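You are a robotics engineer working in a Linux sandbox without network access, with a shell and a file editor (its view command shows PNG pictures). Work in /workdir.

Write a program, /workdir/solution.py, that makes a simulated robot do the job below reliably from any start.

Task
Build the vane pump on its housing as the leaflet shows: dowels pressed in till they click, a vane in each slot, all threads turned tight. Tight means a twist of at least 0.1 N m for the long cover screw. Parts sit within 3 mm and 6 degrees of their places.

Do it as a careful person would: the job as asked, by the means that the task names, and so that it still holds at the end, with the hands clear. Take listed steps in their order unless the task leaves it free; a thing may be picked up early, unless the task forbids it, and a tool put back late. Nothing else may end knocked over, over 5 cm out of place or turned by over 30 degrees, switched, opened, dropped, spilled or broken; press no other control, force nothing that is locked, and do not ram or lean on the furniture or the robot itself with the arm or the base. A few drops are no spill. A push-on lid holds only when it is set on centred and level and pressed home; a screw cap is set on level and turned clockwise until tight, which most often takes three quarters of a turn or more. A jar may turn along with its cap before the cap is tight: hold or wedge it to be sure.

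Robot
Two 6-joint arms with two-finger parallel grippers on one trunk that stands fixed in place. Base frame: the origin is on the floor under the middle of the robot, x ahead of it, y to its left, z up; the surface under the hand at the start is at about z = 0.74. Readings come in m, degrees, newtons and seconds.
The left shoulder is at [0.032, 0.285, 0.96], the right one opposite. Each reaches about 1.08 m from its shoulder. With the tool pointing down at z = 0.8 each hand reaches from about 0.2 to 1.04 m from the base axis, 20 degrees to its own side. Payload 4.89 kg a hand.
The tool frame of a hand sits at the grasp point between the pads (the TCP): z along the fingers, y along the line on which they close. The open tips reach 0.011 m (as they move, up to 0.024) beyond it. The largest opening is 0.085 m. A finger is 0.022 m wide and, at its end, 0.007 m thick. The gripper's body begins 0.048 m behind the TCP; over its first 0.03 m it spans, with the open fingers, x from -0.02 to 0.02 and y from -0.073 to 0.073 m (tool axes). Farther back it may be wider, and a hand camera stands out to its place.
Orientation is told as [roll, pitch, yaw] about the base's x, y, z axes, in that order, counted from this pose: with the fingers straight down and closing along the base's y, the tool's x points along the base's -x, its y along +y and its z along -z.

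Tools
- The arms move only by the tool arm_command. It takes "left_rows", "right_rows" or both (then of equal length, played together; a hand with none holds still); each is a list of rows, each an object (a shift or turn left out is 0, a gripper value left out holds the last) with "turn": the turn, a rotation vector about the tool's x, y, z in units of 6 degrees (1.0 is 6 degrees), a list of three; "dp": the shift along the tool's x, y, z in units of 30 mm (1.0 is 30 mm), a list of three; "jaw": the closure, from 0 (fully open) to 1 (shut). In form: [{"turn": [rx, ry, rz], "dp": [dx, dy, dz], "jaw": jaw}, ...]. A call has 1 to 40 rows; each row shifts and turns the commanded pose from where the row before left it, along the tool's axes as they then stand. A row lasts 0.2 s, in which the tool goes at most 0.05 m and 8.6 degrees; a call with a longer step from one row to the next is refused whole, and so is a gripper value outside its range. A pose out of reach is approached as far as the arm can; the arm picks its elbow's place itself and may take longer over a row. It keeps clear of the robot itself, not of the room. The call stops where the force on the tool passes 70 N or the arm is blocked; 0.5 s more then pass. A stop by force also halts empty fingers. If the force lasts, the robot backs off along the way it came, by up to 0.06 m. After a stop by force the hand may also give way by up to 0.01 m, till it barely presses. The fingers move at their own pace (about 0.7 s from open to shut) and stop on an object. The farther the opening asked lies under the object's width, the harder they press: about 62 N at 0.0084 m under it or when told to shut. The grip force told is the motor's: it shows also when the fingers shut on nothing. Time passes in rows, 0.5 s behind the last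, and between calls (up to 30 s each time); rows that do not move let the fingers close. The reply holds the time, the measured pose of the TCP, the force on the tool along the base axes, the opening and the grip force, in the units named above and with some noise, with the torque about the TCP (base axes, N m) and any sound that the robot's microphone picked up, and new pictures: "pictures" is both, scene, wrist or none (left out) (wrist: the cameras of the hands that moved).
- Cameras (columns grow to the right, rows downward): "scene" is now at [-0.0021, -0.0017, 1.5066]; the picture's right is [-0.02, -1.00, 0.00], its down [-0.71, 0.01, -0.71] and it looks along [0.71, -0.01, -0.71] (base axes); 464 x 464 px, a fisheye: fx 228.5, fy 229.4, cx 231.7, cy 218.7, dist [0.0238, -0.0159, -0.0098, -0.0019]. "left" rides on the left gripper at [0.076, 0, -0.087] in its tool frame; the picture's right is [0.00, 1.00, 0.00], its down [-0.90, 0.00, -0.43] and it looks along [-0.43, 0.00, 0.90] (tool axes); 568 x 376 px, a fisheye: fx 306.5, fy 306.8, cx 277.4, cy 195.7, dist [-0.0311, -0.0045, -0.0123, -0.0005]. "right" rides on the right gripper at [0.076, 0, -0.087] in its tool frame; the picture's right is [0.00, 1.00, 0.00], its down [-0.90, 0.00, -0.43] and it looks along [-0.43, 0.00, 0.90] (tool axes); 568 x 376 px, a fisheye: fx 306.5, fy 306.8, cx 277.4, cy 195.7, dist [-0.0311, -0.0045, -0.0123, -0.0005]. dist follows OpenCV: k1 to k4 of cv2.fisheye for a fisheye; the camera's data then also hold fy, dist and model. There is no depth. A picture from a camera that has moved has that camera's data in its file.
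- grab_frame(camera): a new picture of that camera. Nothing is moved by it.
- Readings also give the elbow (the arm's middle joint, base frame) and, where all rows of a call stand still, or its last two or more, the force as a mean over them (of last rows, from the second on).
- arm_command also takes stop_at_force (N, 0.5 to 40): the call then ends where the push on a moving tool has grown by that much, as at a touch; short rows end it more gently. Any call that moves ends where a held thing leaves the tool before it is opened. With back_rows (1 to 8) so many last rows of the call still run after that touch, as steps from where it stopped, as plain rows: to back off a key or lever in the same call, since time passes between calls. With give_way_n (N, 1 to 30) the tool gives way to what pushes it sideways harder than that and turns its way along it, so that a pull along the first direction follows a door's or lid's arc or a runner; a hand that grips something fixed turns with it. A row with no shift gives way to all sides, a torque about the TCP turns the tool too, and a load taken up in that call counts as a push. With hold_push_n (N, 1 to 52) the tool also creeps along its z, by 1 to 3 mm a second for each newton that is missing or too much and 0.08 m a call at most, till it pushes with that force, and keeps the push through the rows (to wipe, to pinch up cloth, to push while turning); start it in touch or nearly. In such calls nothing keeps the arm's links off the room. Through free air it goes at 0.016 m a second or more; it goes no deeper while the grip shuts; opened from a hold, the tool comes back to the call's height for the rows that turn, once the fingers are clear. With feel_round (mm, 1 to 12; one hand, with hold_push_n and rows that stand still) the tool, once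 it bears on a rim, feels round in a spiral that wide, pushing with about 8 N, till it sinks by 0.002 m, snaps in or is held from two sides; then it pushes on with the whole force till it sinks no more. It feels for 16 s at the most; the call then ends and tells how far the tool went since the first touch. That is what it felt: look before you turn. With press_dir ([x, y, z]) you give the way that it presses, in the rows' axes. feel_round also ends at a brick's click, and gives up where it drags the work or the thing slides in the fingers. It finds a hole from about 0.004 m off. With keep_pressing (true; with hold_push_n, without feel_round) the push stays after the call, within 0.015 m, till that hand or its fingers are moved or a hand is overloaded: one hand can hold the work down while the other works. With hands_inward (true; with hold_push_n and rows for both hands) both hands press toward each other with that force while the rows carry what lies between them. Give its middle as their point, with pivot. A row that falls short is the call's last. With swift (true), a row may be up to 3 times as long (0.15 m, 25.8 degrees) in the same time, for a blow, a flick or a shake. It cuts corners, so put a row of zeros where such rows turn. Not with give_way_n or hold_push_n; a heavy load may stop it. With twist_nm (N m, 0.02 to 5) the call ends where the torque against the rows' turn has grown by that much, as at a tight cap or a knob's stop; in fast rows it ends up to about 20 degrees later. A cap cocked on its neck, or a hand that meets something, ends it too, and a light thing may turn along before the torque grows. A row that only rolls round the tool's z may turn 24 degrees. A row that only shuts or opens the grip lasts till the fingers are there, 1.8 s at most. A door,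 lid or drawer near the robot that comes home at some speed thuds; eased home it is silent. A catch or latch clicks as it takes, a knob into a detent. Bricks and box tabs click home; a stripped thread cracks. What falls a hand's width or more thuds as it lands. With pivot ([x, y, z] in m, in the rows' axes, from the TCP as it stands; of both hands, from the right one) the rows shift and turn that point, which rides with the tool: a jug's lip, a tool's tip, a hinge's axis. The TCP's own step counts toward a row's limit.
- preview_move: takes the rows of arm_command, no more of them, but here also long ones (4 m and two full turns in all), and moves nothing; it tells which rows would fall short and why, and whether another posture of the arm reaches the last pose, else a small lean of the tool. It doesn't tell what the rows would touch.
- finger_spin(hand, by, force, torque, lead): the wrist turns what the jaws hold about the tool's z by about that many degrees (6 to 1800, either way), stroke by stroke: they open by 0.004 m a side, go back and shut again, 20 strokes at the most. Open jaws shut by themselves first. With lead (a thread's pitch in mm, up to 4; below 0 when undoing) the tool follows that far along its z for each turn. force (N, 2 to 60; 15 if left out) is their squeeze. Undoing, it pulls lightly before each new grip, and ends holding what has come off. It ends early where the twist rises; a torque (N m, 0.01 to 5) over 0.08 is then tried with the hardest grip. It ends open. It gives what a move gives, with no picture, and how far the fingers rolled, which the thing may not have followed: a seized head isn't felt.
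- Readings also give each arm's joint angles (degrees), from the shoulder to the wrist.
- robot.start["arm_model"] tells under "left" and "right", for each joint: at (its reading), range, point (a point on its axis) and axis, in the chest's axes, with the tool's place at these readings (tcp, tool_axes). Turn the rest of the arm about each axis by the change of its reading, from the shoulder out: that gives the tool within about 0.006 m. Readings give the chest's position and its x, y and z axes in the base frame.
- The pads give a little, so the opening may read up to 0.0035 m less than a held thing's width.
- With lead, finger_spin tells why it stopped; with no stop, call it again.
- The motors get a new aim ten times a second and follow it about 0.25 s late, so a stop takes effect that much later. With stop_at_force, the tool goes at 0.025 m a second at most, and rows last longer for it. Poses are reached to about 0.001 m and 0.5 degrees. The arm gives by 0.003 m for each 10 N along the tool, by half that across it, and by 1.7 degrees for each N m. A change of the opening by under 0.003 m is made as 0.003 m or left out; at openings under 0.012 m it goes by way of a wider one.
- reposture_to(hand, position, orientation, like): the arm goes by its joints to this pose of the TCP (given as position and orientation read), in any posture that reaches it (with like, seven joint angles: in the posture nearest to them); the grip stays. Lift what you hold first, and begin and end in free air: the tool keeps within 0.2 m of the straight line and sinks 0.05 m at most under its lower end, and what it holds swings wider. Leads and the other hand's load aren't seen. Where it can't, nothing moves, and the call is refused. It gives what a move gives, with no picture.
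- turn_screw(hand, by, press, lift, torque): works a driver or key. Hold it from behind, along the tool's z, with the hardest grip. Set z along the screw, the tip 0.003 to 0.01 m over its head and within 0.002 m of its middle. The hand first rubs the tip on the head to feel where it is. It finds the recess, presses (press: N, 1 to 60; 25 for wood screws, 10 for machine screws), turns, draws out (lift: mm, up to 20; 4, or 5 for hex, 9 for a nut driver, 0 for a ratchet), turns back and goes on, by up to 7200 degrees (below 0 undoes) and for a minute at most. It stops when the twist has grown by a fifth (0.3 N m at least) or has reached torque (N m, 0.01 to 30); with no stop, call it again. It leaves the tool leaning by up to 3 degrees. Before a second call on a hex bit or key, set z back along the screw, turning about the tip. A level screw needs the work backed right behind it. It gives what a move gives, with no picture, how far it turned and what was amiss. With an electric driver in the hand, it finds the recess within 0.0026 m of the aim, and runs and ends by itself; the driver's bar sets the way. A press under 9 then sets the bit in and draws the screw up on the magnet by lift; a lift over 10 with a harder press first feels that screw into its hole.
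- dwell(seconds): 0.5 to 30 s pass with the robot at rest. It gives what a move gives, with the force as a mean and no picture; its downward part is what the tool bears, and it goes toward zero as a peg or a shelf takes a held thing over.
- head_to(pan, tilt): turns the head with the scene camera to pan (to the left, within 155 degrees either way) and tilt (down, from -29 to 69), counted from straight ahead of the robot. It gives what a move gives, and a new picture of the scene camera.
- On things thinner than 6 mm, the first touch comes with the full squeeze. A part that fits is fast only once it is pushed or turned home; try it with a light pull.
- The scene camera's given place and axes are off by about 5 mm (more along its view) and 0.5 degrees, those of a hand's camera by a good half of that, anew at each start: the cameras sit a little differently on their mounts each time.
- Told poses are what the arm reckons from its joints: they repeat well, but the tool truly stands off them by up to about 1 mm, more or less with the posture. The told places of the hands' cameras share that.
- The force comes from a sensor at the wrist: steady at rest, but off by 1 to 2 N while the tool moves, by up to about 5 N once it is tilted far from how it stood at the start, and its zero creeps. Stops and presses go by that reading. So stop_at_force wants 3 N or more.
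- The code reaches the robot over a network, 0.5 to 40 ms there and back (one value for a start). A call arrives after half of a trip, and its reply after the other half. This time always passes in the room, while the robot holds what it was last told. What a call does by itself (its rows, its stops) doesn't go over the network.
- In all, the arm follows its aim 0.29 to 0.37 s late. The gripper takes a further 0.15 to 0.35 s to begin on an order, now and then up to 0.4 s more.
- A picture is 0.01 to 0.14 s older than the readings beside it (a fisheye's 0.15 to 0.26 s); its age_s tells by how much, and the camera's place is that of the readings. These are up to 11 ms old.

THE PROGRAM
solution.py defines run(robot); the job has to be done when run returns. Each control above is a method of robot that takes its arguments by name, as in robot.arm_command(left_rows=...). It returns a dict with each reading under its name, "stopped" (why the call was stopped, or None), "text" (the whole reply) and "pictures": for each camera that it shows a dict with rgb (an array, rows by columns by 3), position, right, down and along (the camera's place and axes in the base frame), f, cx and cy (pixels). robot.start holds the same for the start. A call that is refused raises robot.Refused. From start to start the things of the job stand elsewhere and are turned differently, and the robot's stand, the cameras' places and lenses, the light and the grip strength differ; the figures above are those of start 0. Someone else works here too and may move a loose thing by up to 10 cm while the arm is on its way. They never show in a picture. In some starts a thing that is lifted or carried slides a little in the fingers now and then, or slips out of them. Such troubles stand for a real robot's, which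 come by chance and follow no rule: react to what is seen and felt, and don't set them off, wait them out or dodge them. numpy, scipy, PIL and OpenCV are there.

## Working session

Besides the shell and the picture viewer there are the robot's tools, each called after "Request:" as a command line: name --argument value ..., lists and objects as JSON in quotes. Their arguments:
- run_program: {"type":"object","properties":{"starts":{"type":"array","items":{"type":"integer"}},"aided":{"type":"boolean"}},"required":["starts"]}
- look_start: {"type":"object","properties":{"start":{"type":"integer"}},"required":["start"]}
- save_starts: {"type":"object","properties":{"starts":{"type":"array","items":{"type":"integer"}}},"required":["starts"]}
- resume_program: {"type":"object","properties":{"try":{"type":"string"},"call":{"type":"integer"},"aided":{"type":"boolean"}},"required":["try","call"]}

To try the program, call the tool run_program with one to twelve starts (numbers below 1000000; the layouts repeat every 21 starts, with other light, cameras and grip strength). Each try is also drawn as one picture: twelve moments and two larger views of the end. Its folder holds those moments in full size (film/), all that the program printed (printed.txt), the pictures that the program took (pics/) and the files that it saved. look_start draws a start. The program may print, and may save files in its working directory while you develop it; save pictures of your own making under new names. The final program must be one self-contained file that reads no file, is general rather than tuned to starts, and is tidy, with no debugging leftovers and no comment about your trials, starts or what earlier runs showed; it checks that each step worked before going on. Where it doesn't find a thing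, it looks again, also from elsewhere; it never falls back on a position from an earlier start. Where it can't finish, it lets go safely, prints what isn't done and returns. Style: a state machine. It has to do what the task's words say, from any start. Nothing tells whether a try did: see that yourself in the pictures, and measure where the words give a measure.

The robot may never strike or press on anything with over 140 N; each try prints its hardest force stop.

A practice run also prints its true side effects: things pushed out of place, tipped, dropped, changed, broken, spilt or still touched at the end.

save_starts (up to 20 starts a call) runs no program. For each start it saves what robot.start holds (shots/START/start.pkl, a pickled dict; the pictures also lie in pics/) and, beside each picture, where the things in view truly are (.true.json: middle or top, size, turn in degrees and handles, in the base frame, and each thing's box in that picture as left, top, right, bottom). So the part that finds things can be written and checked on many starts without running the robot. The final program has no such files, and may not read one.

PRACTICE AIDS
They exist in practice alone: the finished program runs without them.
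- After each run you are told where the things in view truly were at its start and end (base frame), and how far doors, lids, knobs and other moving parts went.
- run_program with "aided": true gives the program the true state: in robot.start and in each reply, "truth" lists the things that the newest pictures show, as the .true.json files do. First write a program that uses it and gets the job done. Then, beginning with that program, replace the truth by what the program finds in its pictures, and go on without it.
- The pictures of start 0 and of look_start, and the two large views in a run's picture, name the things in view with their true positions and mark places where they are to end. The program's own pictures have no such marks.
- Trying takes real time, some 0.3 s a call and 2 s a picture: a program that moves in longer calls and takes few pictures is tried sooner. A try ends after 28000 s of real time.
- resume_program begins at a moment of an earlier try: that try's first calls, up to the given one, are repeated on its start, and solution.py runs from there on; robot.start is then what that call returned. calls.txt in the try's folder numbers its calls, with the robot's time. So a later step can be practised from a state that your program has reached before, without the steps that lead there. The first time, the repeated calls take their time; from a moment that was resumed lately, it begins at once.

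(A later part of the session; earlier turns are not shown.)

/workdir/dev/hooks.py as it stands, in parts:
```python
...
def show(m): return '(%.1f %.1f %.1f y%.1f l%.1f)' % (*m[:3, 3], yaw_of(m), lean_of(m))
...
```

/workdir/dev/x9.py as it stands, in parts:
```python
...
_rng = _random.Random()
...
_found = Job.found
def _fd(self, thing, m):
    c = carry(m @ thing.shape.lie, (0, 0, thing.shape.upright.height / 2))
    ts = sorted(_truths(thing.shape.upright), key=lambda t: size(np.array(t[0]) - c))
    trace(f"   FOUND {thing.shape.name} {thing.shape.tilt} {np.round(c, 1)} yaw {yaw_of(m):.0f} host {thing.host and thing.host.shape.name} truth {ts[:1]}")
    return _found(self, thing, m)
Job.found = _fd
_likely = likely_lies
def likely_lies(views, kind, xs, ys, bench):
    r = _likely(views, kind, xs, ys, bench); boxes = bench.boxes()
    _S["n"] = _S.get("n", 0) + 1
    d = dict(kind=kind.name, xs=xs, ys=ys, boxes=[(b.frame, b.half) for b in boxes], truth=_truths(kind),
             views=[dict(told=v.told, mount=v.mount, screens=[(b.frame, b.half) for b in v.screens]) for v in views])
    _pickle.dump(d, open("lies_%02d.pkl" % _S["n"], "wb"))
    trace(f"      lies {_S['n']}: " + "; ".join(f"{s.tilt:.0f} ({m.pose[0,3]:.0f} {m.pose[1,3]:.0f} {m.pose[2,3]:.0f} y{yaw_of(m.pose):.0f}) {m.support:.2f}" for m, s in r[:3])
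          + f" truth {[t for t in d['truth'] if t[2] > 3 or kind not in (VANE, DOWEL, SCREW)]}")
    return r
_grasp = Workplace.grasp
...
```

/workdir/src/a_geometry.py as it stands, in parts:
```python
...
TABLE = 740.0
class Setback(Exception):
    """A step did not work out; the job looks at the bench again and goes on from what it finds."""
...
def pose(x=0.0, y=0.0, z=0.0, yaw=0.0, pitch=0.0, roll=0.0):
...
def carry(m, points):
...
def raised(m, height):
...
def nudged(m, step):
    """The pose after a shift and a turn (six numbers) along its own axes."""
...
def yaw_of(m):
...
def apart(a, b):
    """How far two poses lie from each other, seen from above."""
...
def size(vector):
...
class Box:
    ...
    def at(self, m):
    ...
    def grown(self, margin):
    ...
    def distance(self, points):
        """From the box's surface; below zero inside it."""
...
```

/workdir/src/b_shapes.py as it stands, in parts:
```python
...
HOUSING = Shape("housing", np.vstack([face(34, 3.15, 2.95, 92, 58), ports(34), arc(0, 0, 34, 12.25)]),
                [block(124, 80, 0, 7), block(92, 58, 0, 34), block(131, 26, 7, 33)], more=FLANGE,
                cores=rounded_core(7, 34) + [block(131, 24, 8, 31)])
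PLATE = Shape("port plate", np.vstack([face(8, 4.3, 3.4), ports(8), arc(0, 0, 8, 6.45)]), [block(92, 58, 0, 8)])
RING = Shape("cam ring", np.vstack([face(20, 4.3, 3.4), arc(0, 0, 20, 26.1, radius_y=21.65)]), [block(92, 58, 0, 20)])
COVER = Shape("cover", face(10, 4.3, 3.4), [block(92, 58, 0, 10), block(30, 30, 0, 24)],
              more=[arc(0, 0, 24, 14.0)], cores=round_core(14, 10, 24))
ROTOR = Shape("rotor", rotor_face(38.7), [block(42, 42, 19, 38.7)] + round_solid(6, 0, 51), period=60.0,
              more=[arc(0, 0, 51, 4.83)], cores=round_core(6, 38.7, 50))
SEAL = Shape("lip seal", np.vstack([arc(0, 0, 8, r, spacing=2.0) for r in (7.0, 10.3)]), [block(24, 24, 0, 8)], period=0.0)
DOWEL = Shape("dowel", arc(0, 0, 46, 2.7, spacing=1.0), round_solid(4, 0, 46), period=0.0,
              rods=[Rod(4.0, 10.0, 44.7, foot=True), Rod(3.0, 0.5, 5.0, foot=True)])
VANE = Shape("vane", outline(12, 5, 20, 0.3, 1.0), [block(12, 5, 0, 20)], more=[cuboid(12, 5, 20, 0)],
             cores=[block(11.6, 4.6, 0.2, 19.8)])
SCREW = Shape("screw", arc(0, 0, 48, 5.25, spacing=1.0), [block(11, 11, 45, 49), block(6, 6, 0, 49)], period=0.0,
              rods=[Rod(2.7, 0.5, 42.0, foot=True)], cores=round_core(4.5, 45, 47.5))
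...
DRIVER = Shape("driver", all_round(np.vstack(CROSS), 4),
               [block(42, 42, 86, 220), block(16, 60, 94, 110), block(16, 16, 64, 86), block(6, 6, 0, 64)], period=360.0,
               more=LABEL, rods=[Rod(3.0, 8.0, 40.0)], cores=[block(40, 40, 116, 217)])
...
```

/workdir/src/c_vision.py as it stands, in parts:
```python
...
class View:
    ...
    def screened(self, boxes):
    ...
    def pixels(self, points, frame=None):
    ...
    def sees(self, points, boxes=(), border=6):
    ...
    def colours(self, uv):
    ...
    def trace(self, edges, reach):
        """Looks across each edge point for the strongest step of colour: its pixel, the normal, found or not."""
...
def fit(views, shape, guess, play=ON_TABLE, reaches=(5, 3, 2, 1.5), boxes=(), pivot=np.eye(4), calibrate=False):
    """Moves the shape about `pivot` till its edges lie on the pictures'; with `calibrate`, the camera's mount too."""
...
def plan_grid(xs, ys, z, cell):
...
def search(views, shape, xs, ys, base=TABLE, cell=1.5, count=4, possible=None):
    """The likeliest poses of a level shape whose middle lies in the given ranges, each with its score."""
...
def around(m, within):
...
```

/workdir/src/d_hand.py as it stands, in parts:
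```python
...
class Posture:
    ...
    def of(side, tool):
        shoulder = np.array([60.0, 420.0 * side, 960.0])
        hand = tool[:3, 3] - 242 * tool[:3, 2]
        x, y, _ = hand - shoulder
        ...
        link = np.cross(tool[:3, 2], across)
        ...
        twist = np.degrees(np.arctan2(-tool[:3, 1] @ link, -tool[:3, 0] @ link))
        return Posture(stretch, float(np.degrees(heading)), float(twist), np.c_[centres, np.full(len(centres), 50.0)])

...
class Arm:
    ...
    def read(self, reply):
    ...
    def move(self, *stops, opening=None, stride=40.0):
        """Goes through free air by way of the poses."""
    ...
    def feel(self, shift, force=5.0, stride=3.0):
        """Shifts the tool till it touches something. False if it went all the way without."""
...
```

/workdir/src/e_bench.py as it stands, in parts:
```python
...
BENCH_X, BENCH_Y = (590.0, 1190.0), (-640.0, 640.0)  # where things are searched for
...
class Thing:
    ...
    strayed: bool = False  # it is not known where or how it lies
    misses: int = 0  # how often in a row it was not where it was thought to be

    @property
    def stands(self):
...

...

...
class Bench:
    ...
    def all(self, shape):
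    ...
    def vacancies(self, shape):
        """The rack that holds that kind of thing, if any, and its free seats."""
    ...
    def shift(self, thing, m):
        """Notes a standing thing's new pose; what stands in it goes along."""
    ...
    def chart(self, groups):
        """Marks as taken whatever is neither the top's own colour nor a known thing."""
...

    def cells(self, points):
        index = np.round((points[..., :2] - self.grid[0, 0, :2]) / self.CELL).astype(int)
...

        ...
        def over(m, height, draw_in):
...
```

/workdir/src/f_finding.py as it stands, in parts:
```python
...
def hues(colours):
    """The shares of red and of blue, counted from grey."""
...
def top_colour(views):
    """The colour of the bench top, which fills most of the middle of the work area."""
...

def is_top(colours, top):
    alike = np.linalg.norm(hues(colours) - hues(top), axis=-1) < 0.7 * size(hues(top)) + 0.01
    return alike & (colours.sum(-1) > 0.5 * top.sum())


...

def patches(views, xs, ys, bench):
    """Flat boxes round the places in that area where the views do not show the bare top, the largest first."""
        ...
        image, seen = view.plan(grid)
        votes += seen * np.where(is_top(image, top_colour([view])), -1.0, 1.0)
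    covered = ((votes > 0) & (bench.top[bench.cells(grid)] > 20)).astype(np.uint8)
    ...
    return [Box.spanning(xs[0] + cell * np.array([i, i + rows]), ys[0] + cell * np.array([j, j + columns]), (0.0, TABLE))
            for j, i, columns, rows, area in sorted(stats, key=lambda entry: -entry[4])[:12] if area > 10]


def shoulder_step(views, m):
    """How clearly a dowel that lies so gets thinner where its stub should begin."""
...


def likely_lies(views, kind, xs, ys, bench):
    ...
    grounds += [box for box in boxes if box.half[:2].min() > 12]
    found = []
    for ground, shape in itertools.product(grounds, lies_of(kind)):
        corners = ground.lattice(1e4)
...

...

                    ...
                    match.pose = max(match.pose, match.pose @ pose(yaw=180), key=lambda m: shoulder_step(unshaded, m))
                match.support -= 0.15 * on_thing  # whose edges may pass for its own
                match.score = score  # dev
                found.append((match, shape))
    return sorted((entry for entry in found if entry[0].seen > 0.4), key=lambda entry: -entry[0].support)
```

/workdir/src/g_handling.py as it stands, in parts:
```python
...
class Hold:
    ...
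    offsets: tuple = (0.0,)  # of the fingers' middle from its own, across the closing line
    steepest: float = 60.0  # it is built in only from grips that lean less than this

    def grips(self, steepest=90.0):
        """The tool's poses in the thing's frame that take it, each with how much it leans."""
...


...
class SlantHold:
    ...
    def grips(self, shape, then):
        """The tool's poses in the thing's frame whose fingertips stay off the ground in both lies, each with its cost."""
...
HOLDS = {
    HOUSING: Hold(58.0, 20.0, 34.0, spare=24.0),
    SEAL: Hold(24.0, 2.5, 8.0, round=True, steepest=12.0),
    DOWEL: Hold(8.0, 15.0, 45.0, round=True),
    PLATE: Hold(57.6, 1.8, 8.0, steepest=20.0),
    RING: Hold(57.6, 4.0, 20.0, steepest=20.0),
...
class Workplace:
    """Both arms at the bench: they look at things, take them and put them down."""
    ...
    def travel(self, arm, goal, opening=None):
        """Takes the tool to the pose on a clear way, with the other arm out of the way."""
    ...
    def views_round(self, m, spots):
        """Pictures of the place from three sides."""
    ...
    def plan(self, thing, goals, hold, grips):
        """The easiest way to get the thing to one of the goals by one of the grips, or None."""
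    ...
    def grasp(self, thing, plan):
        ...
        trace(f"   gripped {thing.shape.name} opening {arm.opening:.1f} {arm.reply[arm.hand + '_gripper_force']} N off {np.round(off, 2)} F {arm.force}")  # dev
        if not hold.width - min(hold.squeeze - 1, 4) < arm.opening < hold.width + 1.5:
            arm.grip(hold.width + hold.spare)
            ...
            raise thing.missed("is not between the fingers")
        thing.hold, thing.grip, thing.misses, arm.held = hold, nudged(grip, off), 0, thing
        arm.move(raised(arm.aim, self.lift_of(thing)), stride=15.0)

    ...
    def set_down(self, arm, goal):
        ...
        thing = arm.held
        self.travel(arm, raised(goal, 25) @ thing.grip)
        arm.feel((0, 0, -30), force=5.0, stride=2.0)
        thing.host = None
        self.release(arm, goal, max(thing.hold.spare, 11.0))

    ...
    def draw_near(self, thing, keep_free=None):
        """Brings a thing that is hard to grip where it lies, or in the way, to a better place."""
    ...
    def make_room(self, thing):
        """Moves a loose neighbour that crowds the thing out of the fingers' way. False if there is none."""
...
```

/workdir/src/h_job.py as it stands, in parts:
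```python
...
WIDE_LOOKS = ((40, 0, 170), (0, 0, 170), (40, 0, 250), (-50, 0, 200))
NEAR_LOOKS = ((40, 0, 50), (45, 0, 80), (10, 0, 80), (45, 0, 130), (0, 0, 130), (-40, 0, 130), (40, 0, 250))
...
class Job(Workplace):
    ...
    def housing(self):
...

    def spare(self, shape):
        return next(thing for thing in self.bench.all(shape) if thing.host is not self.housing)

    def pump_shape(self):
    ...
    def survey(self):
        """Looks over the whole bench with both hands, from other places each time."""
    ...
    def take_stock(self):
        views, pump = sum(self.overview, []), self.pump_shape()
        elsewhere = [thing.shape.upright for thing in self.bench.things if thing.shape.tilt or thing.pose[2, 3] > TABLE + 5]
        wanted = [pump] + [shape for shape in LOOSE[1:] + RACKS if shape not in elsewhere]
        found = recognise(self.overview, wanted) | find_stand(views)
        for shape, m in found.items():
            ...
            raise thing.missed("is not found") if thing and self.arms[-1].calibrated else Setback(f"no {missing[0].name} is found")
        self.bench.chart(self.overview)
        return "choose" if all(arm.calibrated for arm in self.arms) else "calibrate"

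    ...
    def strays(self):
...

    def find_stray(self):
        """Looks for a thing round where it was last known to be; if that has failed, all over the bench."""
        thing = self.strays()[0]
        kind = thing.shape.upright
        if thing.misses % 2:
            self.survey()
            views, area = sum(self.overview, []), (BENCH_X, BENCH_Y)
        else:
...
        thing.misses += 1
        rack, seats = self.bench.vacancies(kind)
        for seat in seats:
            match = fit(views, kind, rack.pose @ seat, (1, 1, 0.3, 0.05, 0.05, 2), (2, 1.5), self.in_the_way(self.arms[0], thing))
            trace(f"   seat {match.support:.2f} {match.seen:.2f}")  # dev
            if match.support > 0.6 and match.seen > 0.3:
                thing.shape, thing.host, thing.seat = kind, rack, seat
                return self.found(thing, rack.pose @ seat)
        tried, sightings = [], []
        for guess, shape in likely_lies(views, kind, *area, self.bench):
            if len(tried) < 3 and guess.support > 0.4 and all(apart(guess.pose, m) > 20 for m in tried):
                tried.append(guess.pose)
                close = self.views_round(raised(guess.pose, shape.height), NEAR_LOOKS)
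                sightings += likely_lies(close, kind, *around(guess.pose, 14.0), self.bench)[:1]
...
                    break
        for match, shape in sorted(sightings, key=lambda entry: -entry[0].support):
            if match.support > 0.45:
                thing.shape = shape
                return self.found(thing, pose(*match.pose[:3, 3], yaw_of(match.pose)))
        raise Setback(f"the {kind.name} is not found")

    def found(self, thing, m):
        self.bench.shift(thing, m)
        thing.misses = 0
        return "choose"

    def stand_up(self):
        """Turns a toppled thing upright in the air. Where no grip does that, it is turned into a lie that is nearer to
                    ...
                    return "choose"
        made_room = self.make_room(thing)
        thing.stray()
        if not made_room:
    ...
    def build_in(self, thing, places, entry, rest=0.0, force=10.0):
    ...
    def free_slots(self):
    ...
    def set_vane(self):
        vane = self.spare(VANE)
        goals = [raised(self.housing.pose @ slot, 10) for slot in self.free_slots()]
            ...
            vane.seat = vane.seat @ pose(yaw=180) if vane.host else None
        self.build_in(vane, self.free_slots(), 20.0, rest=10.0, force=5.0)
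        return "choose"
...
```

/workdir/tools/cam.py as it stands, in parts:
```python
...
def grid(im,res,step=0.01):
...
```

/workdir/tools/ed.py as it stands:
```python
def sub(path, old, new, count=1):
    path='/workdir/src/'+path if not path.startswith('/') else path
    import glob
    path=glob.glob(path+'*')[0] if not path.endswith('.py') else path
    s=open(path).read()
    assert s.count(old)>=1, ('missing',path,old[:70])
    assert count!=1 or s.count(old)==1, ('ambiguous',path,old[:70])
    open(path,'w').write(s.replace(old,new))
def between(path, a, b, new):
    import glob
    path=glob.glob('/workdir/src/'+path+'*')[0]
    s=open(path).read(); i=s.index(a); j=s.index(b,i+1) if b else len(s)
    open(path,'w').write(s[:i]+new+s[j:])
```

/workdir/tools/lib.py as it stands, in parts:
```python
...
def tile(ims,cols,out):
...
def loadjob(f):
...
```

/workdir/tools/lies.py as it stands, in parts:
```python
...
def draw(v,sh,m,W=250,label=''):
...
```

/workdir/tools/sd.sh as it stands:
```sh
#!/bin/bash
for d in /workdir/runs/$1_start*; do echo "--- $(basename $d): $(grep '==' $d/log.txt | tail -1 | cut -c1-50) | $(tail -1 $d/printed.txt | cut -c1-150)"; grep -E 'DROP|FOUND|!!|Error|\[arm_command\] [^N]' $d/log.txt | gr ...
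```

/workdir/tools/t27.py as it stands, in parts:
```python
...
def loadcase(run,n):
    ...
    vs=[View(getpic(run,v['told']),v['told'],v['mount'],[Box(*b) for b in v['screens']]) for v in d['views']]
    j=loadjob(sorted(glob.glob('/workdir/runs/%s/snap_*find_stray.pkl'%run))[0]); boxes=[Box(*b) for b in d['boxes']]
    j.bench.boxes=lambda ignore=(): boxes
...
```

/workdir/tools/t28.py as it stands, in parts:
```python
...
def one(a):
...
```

View /workdir/view/a.png

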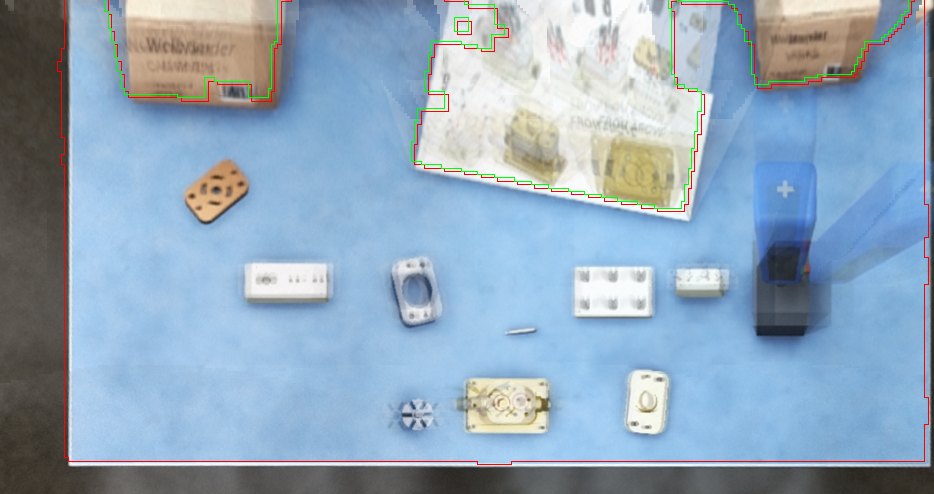

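```bash
cd /workdir/tools; cat > e1.py <<'E'
from ed import *
sub('f_','''def is_top(colours, top):
    alike = np.linalg.norm(hues(colours) - hues(top), axis=-1) < 0.7 * size(hues(top)) + 0.01''','''def is_top(colours, top, tolerance=0.7):
    alike = np.linalg.norm(hues(colours) - hues(top), axis=-1) < tolerance * size(hues(top)) + 0.01''')
sub('f_','is_top(image, top_colour([view])), -1.0','is_top(image, top_colour([view]), 0.35), -1.0')
sub('f_','[:12] if area > 10]','[:20] if area > 10]')
sub('f_','''def shoulder_step''','''def lies_free(views, shape, m):
    """The share of the ground just round the shape that shows the bare top."""
    boxes, reach = [box.at(m) for box in shape.solids], (-shape.radius - 15, shape.radius + 15)
    points = carry(m, plan_grid(reach, reach, 0.0, 3.0)).reshape(-1, 3)
    points = points[np.abs(np.min([box.distance(points) for box in boxes], 0) - 9) < 4]
    seen = np.array([view.sees(points, boxes) for view in views])
    bare = np.array([is_top(view.colours(view.pixels(points)), top_colour([view])) for view in views]) & seen
    return (bare.any(0).sum() + 1) / (seen.any(0).sum() + 1)


def shoulder_step''')
sub('f_','''                match.support -= 0.15 * on_thing  # whose edges may pass for its own
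''','''                if on_thing:
                    match.support -= DOUBT
                elif match.support > 0.3:
                    match.support *= min(lies_free(views, shape, match.pose) / 0.85, 1.0)
''')
sub('f_','''def patches(''','''DOUBT = 0.15  # taken off the support of a thing on another, whose edges may pass for its own


def patches(''')
sub('f_','''def likely_lies(views, kind, xs, ys, bench):
    """How a stray thing may rest in that area, on the bench or on another thing: (match, shape), the best first."""
''','''def likely_lies(views, kind, xs, ys, bench):
    """How a stray thing may rest in that area, on the bench, on another thing or back in its rack: (match, shape),
    the best first."""
''')
sub('f_','''    found = []
    for ground, shape''','''    found, middle = [], pose(np.mean(xs), np.mean(ys))
    rack, seats = bench.vacancies(kind)
    for seat in sorted((rack.pose @ seat for seat in seats), key=lambda m: apart(m, middle))[:1]:
        match = fit(views, kind, seat, (1, 1, 0.3, 0.05, 0.05, 2), (3, 2, 1.5))
        match.support -= DOUBT
        match.score = 0  # dev
        found += [(match, kind)] if apart(seat, middle) < np.ptp(xs) / 2 else []
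    for ground, shape''')
sub('f_','entry[0].seen > 0.4)','entry[0].seen > 0.3)')
between('h_','    def find_stray','    def stand_up','''    def find_stray(self):
        """Looks for a thing round where it was last known to be; if that has failed, all over the bench."""
        thing = self.strays()[0]
        kind, ring = thing.shape.upright, self.bench.one(RING)
        thing.searches += 1
        if thing.searches == 3 and kind in (SEAL, DOWEL) and ring.stands:  # it may lie in the ring's bore
            thing.pose = ring.pose
            self.draw_near(ring, keep_free=ring.pose)
        if thing.searches % 2:
            views, area = self.views_round(pose(*thing.pose[:2, 3], TABLE + kind.height), WIDE_LOOKS), around(thing.pose, 220.0)
        else:
            self.survey()
            self.take_stock()
            views, area = sum(self.overview, []), (BENCH_X, BENCH_Y)
        tried, sightings = [], []
        for guess, shape in likely_lies(views, kind, *area, self.bench):
            if len(tried) < 4 and guess.support > 0.4 and all(apart(guess.pose, m) > 14 for m in tried):
                tried.append(guess.pose)
                close = self.views_round(raised(guess.pose, shape.height), NEAR_LOOKS)
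                sightings += likely_lies(close, kind, *around(guess.pose, 14.0), self.bench)[:1]
                if sightings and sightings[-1][0].support > 0.55:
                    break
        for match, shape in sorted(sightings, key=lambda entry: -entry[0].support):
            if match.support > 0.45:
                return self.found(thing, shape, pose(*match.pose[:3, 3], yaw_of(match.pose)))
        raise Setback(f"the {kind.name} is not found")

    def found(self, thing, shape, m):
        rack, seats = self.bench.vacancies(shape)
        for seat in seats:
            if size((rack.pose @ seat - m)[:3, 3]) < 3:
                thing.host, thing.seat = rack, seat
        thing.shape = shape
        self.bench.shift(thing, m)
        return "choose"

''')
sub('e_','''    misses: int = 0  # how often in a row it was not where it was thought to be
''','''    misses: int = 0  # how often in a row it was not where it was thought to be
    searches: int = 0  # how often it has been searched for since it was last held
''')
sub('g_','''thing.hold, thing.grip, thing.misses, arm.held = hold, nudged(grip, off), 0, thing''','''thing.hold, thing.grip, arm.held = hold, nudged(grip, off), thing
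        thing.misses = thing.searches = 0''')
sub('h_','''        elsewhere = [thing.shape.upright for thing in self.bench.things if thing.shape.tilt or thing.pose[2, 3] > TABLE + 5]
''','''        elsewhere = [thing.shape.upright for thing in self.bench.things
                     if thing.strayed or thing.shape.tilt or thing.pose[2, 3] > TABLE + 5]
''')
sub('h_','''        self.bench.chart(self.overview)
        return "choose" if all''','''        if not self.strays():
            self.bench.chart(self.overview)
        return "choose" if all''')
sub('h_','''        made_room = self.make_room(thing)
''','''        if shape.upright is VANE and self.spares(VANE):  # they make room as they are built in
            return "set_vane"
        made_room = self.make_room(thing)
''')
sub('h_','''    def spare(self, shape):
        return next(thing for thing in self.bench.all(shape) if thing.host is not self.housing)
''','''    def spares(self, shape):
        """The things of that kind that are still to be built in, those outside their rack first."""
        spares = [thing for thing in self.bench.all(shape) if thing.host is not self.housing]
        return sorted(spares, key=lambda thing: thing.host is not None)
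''')
for k in ('SEAL','DOWEL','shape','ROTOR','SCREW'): sub('h_',f'self.spare({k})',f'self.spares({k})[0]')
between('h_','        vane = self.spare(VANE)','        self.build_in(vane','''        """Takes a vane that the fingers get at, by the end that is to point outward."""
        hold, goals = HOLDS[VANE], [raised(self.housing.pose @ slot, 10) for slot in self.free_slots()]
        for steepest, vane, _ in itertools.product((1.0, hold.steepest), self.spares(VANE), range(2)):
            if self.plan(vane, goals, hold, hold.grips(steepest)):
                break
            vane.pose = vane.pose @ pose(yaw=180)
            vane.seat = vane.seat @ pose(yaw=180) if vane.host else None
''')
sub('/workdir/dev/x9.py','''def _fd(self, thing, m):
''','''def _fd(self, thing, shape, m):
    r = _found(self, thing, shape, m)
''')
sub('/workdir/dev/x9.py','return _found(self, thing, m)','return r')
E
python e1.py; export OMP_NUM_THREADS=1 OPENBLAS_NUM_THREADS=1
python - <<'E'
s=open('lies.py').read()
s=s.replace("j=loadjob(sorted(glob.glob('/workdir/runs/%s/snap_*find_stray.pkl'%run))[0])","j=loadjob([f for f in sorted(glob.glob('/workdir/runs/%s/snap_*find_stray.pkl'%run)) if (kk:=[t for t in loadjob(f).bench.things if t.strayed]) and kk[0].shape.upright.name==d['kind']][0])")
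open('lies.py','w').write(s)
s=open('t27.py').read()
s=s.replace("j=loadjob(sorted(glob.glob('/workdir/runs/%s/snap_*find_stray.pkl'%run))[0]);","sn=sorted(glob.glob('/workdir/runs/%s/snap_*find_stray.pkl'%run)); j=loadjob(sn[min((n-1)//2,len(sn)-1)]);")
open('t27.py','w').write(s)
E
python lies.py 040_start11:9 040_start11:12 040_start14:11 040_start11:2 040_start3:3 | cut -c1-220; python t28.py near dowel screw vane 'lip seal' rotor | awk '{print $1,$2,$5,$6,$8,"|",$10,$11,$13}' | column -c 200
```

```text
040_start11:9 40.8s 90/8 (804 -81 740 y-83) 0.70/0.37; 90/8 (803 -81 740 y-85) 0.70/0.37; 0/46 (661 71 740 y-0) 0.65/0.20; 0/46 (672 97 740 y0) 0.61/0.19 [([803, -82, 744], 6.0, 90)]
040_start11:12 0.6s 90/8 (1141 341 740 y86) 0.26/0.55; 90/8 (1141 342 740 y89) 0.24/0.55; 90/8 (1140 328 740 y87) 0.21/0.47; 90/8 (1140 328 740 y89) 0.21/0.47 [([803, -82, 744], 6.0, 90)]
040_start14:11 0.7s 90/24 (640 325 740 y59) 0.34/0.42; 90/24 (640 325 740 y-121) 0.34/0.42; 180/8 (641 335 740 y-0) 0.31/0.10; 0/8 (637 331 740 y-0) 0.31/0.16 []
040_start11:2 0.5s 90/8 (844 135 740 y-102) 0.54/0.51; 90/8 (843 135 740 y-103) 0.54/0.51; 90/8 (842 120 740 y82) 0.41/0.34; 90/8 (842 122 740 y81) 0.37/0.34 [([843, 135, 744], -11.0, 90)]Traceback (most recent call last):
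  File "/workdir/tools/lies.py", line 22, in <module>
    vs,kind,xs,ys,boxes,truth,bench=loadlies(*a.split(':')); t=time.time()
                                    ~~~~~~~~^^^^^^^^^^^^^^^
  File "/workdir/tools/lies.py", line 6, in loadlies
    d=pickle.load(open('/workdir/runs/%s/lies_%02d.pkl'%(run,int(n)),'rb'))
                  ~~~~^^^^^^^^^^^^^^^^^^^^^^^^^^^^^^^^^^^^^^^^^^^^^^^^^^^^
FileNotFoundError: [Errno 2] No such file or directory: '/workdir/runs/040_start3/lies_03.pkl'
bash: column: command not found
```

```bash
cd /workdir/tools; export OMP_NUM_THREADS=1 OPENBLAS_NUM_THREADS=1; python t28.py near dowel screw vane 'lip seal' rotor | awk '{printf "%s %s %s %s/%s;  ", $1,$5,$6,$8,$13} END{print ""}'
```

```text
dowel   /;  10:2 *90 d0.3 0.61/0.33;  10:10 *90 d0.2 0.63/0.29;  12:2 *90 d0.3 0.65/0.38;  12:10 *90 d0.8 0.72/0.31;  2:2 *90 d0.6 0.88/0.40;  2:10 *90 d0.5 0.89/0.39;  4:2 *90 d0.8 0.76/0.38;  4:10 *90 d0.4 0.78/0.39;  6:2 *90 d1.5 0.84/0.44;  6:10 *90 d0.7 0.76/0.37;  8:2 *90 d0.6 0.63/0.36;  8:10 *90 d1.2 0.58/0.30;  screw   /;  10:6 87 d13.3 0.50/0.42;  12:6 *87 d0.5 0.66/0.41;  12:14 *180 d0.9 0.73/0.52;  2:6 *87 d0.5 0.53/0.36;  2:14 *87 d1.0 0.64/0.38;  4:6 *87 d0.3 0.58/0.34;  4:14 *87 d0.5 0.68/0.42;  6:6 *87 d0.4 0.61/0.35;  8:6 *87 d0.7 0.62/0.39;  vane   /;  10:4 *^90 d1.5 0.62/0.37;  10:8 *^90 d1.6 0.73/0.38;  10:12 ^90 d7.5 0.29/0.15;  10:14 *0 d0.8 0.92/0.54;  12:4 *90 d0.8 0.82/0.35;  12:8 *90 d0.7 0.83/0.39;  12:12 *90 d0.6 0.89/0.47;  12:18 ^90 d8.3 0.31/0.23;  2:4 *90 d1.0 0.80/0.40;  2:8 *90 d0.7 0.81/0.31;  2:12 *90 d1.1 0.62/0.44;  2:18 *90 d0.2 0.86/0.39;  4:4 *90 d0.7 0.80/0.37;  4:8 *0 d0.5 0.88/0.47;  4:12 *90 d0.7 0.85/0.34;  4:18 *^90 d0.9 0.72/0.38;  6:4 *^90 d1.1 0.56/0.39;  6:8 *0 d0.4 0.87/0.44;  6:12 *90 d0.8 0.72/0.40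;  6:16 *^90 d1.4 0.59/0.44;  8:4 *90 d0.7 0.88/0.50;  8:8 *90 d0.7 0.85/0.39;  8:12 *90 d0.5 0.79/0.39;  8:16 90 d14.7 0.76/0.66;  lip   /;  12:16   /;  2:16 *0 d0.4 1.00/0.40;  4:16 *0 d0.3 0.98/0.58;  6:14 *90 d0.6 0.92/0.91;  8:14 *0 d0.7 1.00/0.51;  rotor   /;  10:16 *141 d0.6 0.66/0.41;  12:20 *90 d0.4 0.65/0.44;  2:20 *141 d1.8 0.50/0.38;  4:20 *51 d0.2 0.58/0.25;  6:18 *51 d0.7 0.56/0.40;  
```

```bash
cd /workdir/tools; python - <<'E'
from t27 import *
vs,k,xs,ys,t,b=loadcase('039_start12',18)
rack,seats=b.vacancies(k); print(t,[show(rack.pose@s) for s in seats])
views=[v.screened([x.grown(np.array([2,2,-.5])) for x in b.boxes()]) for v in vs]
ims=[]
for s in seats:
    m=fit(views,k,rack.pose@s,(1,1,.3,.05,.05,2),(3,2,1.5)); print(show(m.pose),m.support,m.seen)
m=min((rack.pose@s for s in seats),key=lambda m:apart(m,pose(*t[0])))
tile([draw(v,k,m,200) for v in views],3,'/workdir/view/a.png')
E
```

```text
([930, -80, 754], 0.0, 0) ['(890.0 -79.5 744.0 y-179.8 l0.0)', '(890.1 -119.5 744.0 y-179.8 l0.0)', '(890.3 -159.5 744.0 y-179.8 l0.0)', '(930.0 -79.4 744.0 y-179.8 l0.0)']
(890.6 -80.1 744.0 y-179.6 l0.0) 0.17391304347826086 0.49107142857142855
(889.8 -119.6 744.0 y179.1 l0.0) 0.593939393939394 0.5
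(889.9 -159.7 744.0 y-179.7 l0.0) 0.21818181818181817 0.49107142857142855
(930.3 -79.6 744.0 y-179.4 l0.0) 0.24390243902439024 0.49107142857142855
```

View /workdir/view/a.png

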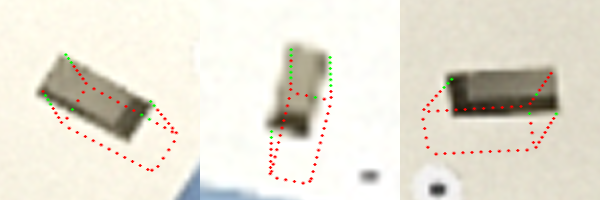

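```bash
cd /workdir/tools; python - <<'E'
from ed import *
sub('f_','''    for seat in sorted((rack.pose @ seat for seat in seats), key=lambda m: apart(m, middle))[:1]:
        match = fit(views, kind, seat, (1, 1, 0.3, 0.05, 0.05, 2), (3, 2, 1.5))
        match.support -= DOUBT
        match.score = 0  # dev
        found += [(match, kind)] if apart(seat, middle) < np.ptp(xs) / 2 else []
''','''    for seat in seats:
        if apart(rack.pose @ seat, middle) < np.ptp(ys) / 2:
            found.append((fit(views, kind, rack.pose @ seat, (1, 1, 0.3, 0.05, 0.05, 2), (3, 2, 1.5)), kind))
            found[-1][0].support -= DOUBT
            found[-1][0].score = 0  # dev
''')
E
cd ..; python - <<'E'
import glob,re
for f in sorted(glob.glob('runs/0[234]*_start*/log.txt')):
    last=None
    for l in open(f):
        m=re.search(r'^\s*(\d+).*HELD (.*) off\(tool\) \[(.*)\] tilt (\d+)',l)
        if m:
            v=list(map(float,m[3].split()))
            if max(map(abs,v))>3 and max(map(abs,v))<25 and last!=m[2]: print(f[5:-8],m[1],m[2],v,m[4]); last=m[2]
        if 'SLID' in l: print('   ',f[5:-8],l[:5],'SLID')
E
```

```text
    033_start10  396  SLID
033_start10 399 screw [-0.2, -0.1, -3.1] 0
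    033_start10  411  SLID
    033_start10  413  SLID
    033_start11  350  SLID
033_start11 357 vane [-1.5, -0.3, -6.1] 1
    033_start11  391  SLID
    033_start11  409  SLID
033_start11 417 screw [0.1, 0.2, -3.4] 0
    033_start11  429  SLID
033_start11 865 driver [-0.9, 0.0, 3.1] 0
    033_start12  358  SLID
033_start12 361 vane [-0.4, 0.2, -3.5] 1
    033_start13  452  SLID
033_start13 454 screw [0.5, 0.1, -4.8] 1
    033_start13  496  SLID
    033_start14  348  SLID
033_start14 352 vane [-1.8, -0.7, -5.0] 0
    033_start14  390  SLID
033_start14 398 screw [-0.4, -0.4, -3.1] 0
    033_start15  395  SLID
033_start15 401 screw [0.2, -0.2, -3.1] 0
    033_start15  413  SLID
    033_start15  472  SLID
    033_start15  768  SLID
    033_start16  366  SLID
033_start16 369 vane [-0.7, 1.0, -3.4] 1
    033_start16  405  SLID
033_start16 414 screw [0.5, 1.4, -3.1] 0
    033_start16  428  SLID
    033_start3  367  SLID
033_start3 376 vane [-0.1, -0.5, -5.3] 0
    033_start3  388  SLID
    033_start3  447  SLID
033_start3 450 screw [-0.5, 0.7, -3.3] 0
    033_start9   97  SLID
033_start9 264 cam ring [0.4, -0.3, 5.7] 0
    033_start9  264  SLID
034_start9 155 lip seal [-0.4, -1.7, 21.2] 27
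```

```bash
cd /workdir/tools; cat > e1.py <<'E'
from ed import *
sub('d_','np.full(len(centres), 50.0)','np.full(len(centres), 60.0)')
sub('g_','''    steepest: float = 60.0  # it is built in only from grips that lean less than this
''','''    steepest: float = 60.0  # it is built in only from grips that lean less than this
''')
sub('g_','''        if not hold.width - min(hold.squeeze - 1, 4) < arm.opening < hold.width + 1.5:''','''        if not -4.0 < arm.opening - hold.width < (3.5 if thing.shape is DRIVER else 1.5):''')
between('g_','''        self.travel(arm, raised(goal, 25) @ thing.grip)
        arm.feel((0, 0, -30)''','''        thing.host = None
        self.release''','''        self.travel(arm, raised(goal, 60) @ thing.grip)
        arm.feel((0, 0, -65), force=5.0, stride=2.5)
        if self.over(arm, goal) > 7.0:
            arm.move(raised(goal, 60) @ thing.grip, stride=15.0)
            self.bench.rule_out(goal, thing.shape.radius)
            raise Setback(f"something lies where the {thing.shape.name} was to go")
''')
sub('e_','''    def cells(self''','''    def rule_out(self, m, radius):
        """Nothing is to be put down round that place till the next chart."""
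        self.top = np.minimum(self.top, np.linalg.norm(self.grid[..., :2] - m[:2, 3], axis=-1) - radius)

    def cells(self''')
E
python e1.py; cd ..; cat >> dev/x9.py <<'E'
_grasp2 = Workplace.grasp
def _gr2(self, thing, plan):
    s = min(6.0, plan.hold.ceiling - plan.hold.floor - 2.5) if not thing.shape.tilt and _rng.random() < SLIDES.get(thing.shape, 0) else 0
    if s: trace(f"-- SLIDE {thing.shape.name} {s}"); plan = replace(plan, grip=raised(plan.grip, s))
    _grasp2(self, thing, plan)
    if s: thing.grip = raised(thing.grip, -s)
Workplace.grasp = _gr2
E
cat > dev/p.py <<'E'
MOST_DROPS=5; CHANCE={HOUSING:.2,SEAL:.2,DOWEL:.25,PLATE:.25,RING:.25,ROTOR:.3,VANE:.22,COVER:.3,SCREW:.6}
SLIDES={HOUSING:.2,SEAL:.2,DOWEL:.2,PLATE:.3,RING:.3,ROTOR:.3,VANE:.12,COVER:.3,SCREW:.25,DRIVER:.4}
E
sed -i "s/grep -E 'DROP|/grep -E 'SLID|DROP|/" tools/sd.sh; ./build.py dev +dev/p.py +dev/x9.py
```

```text
(no output)
```

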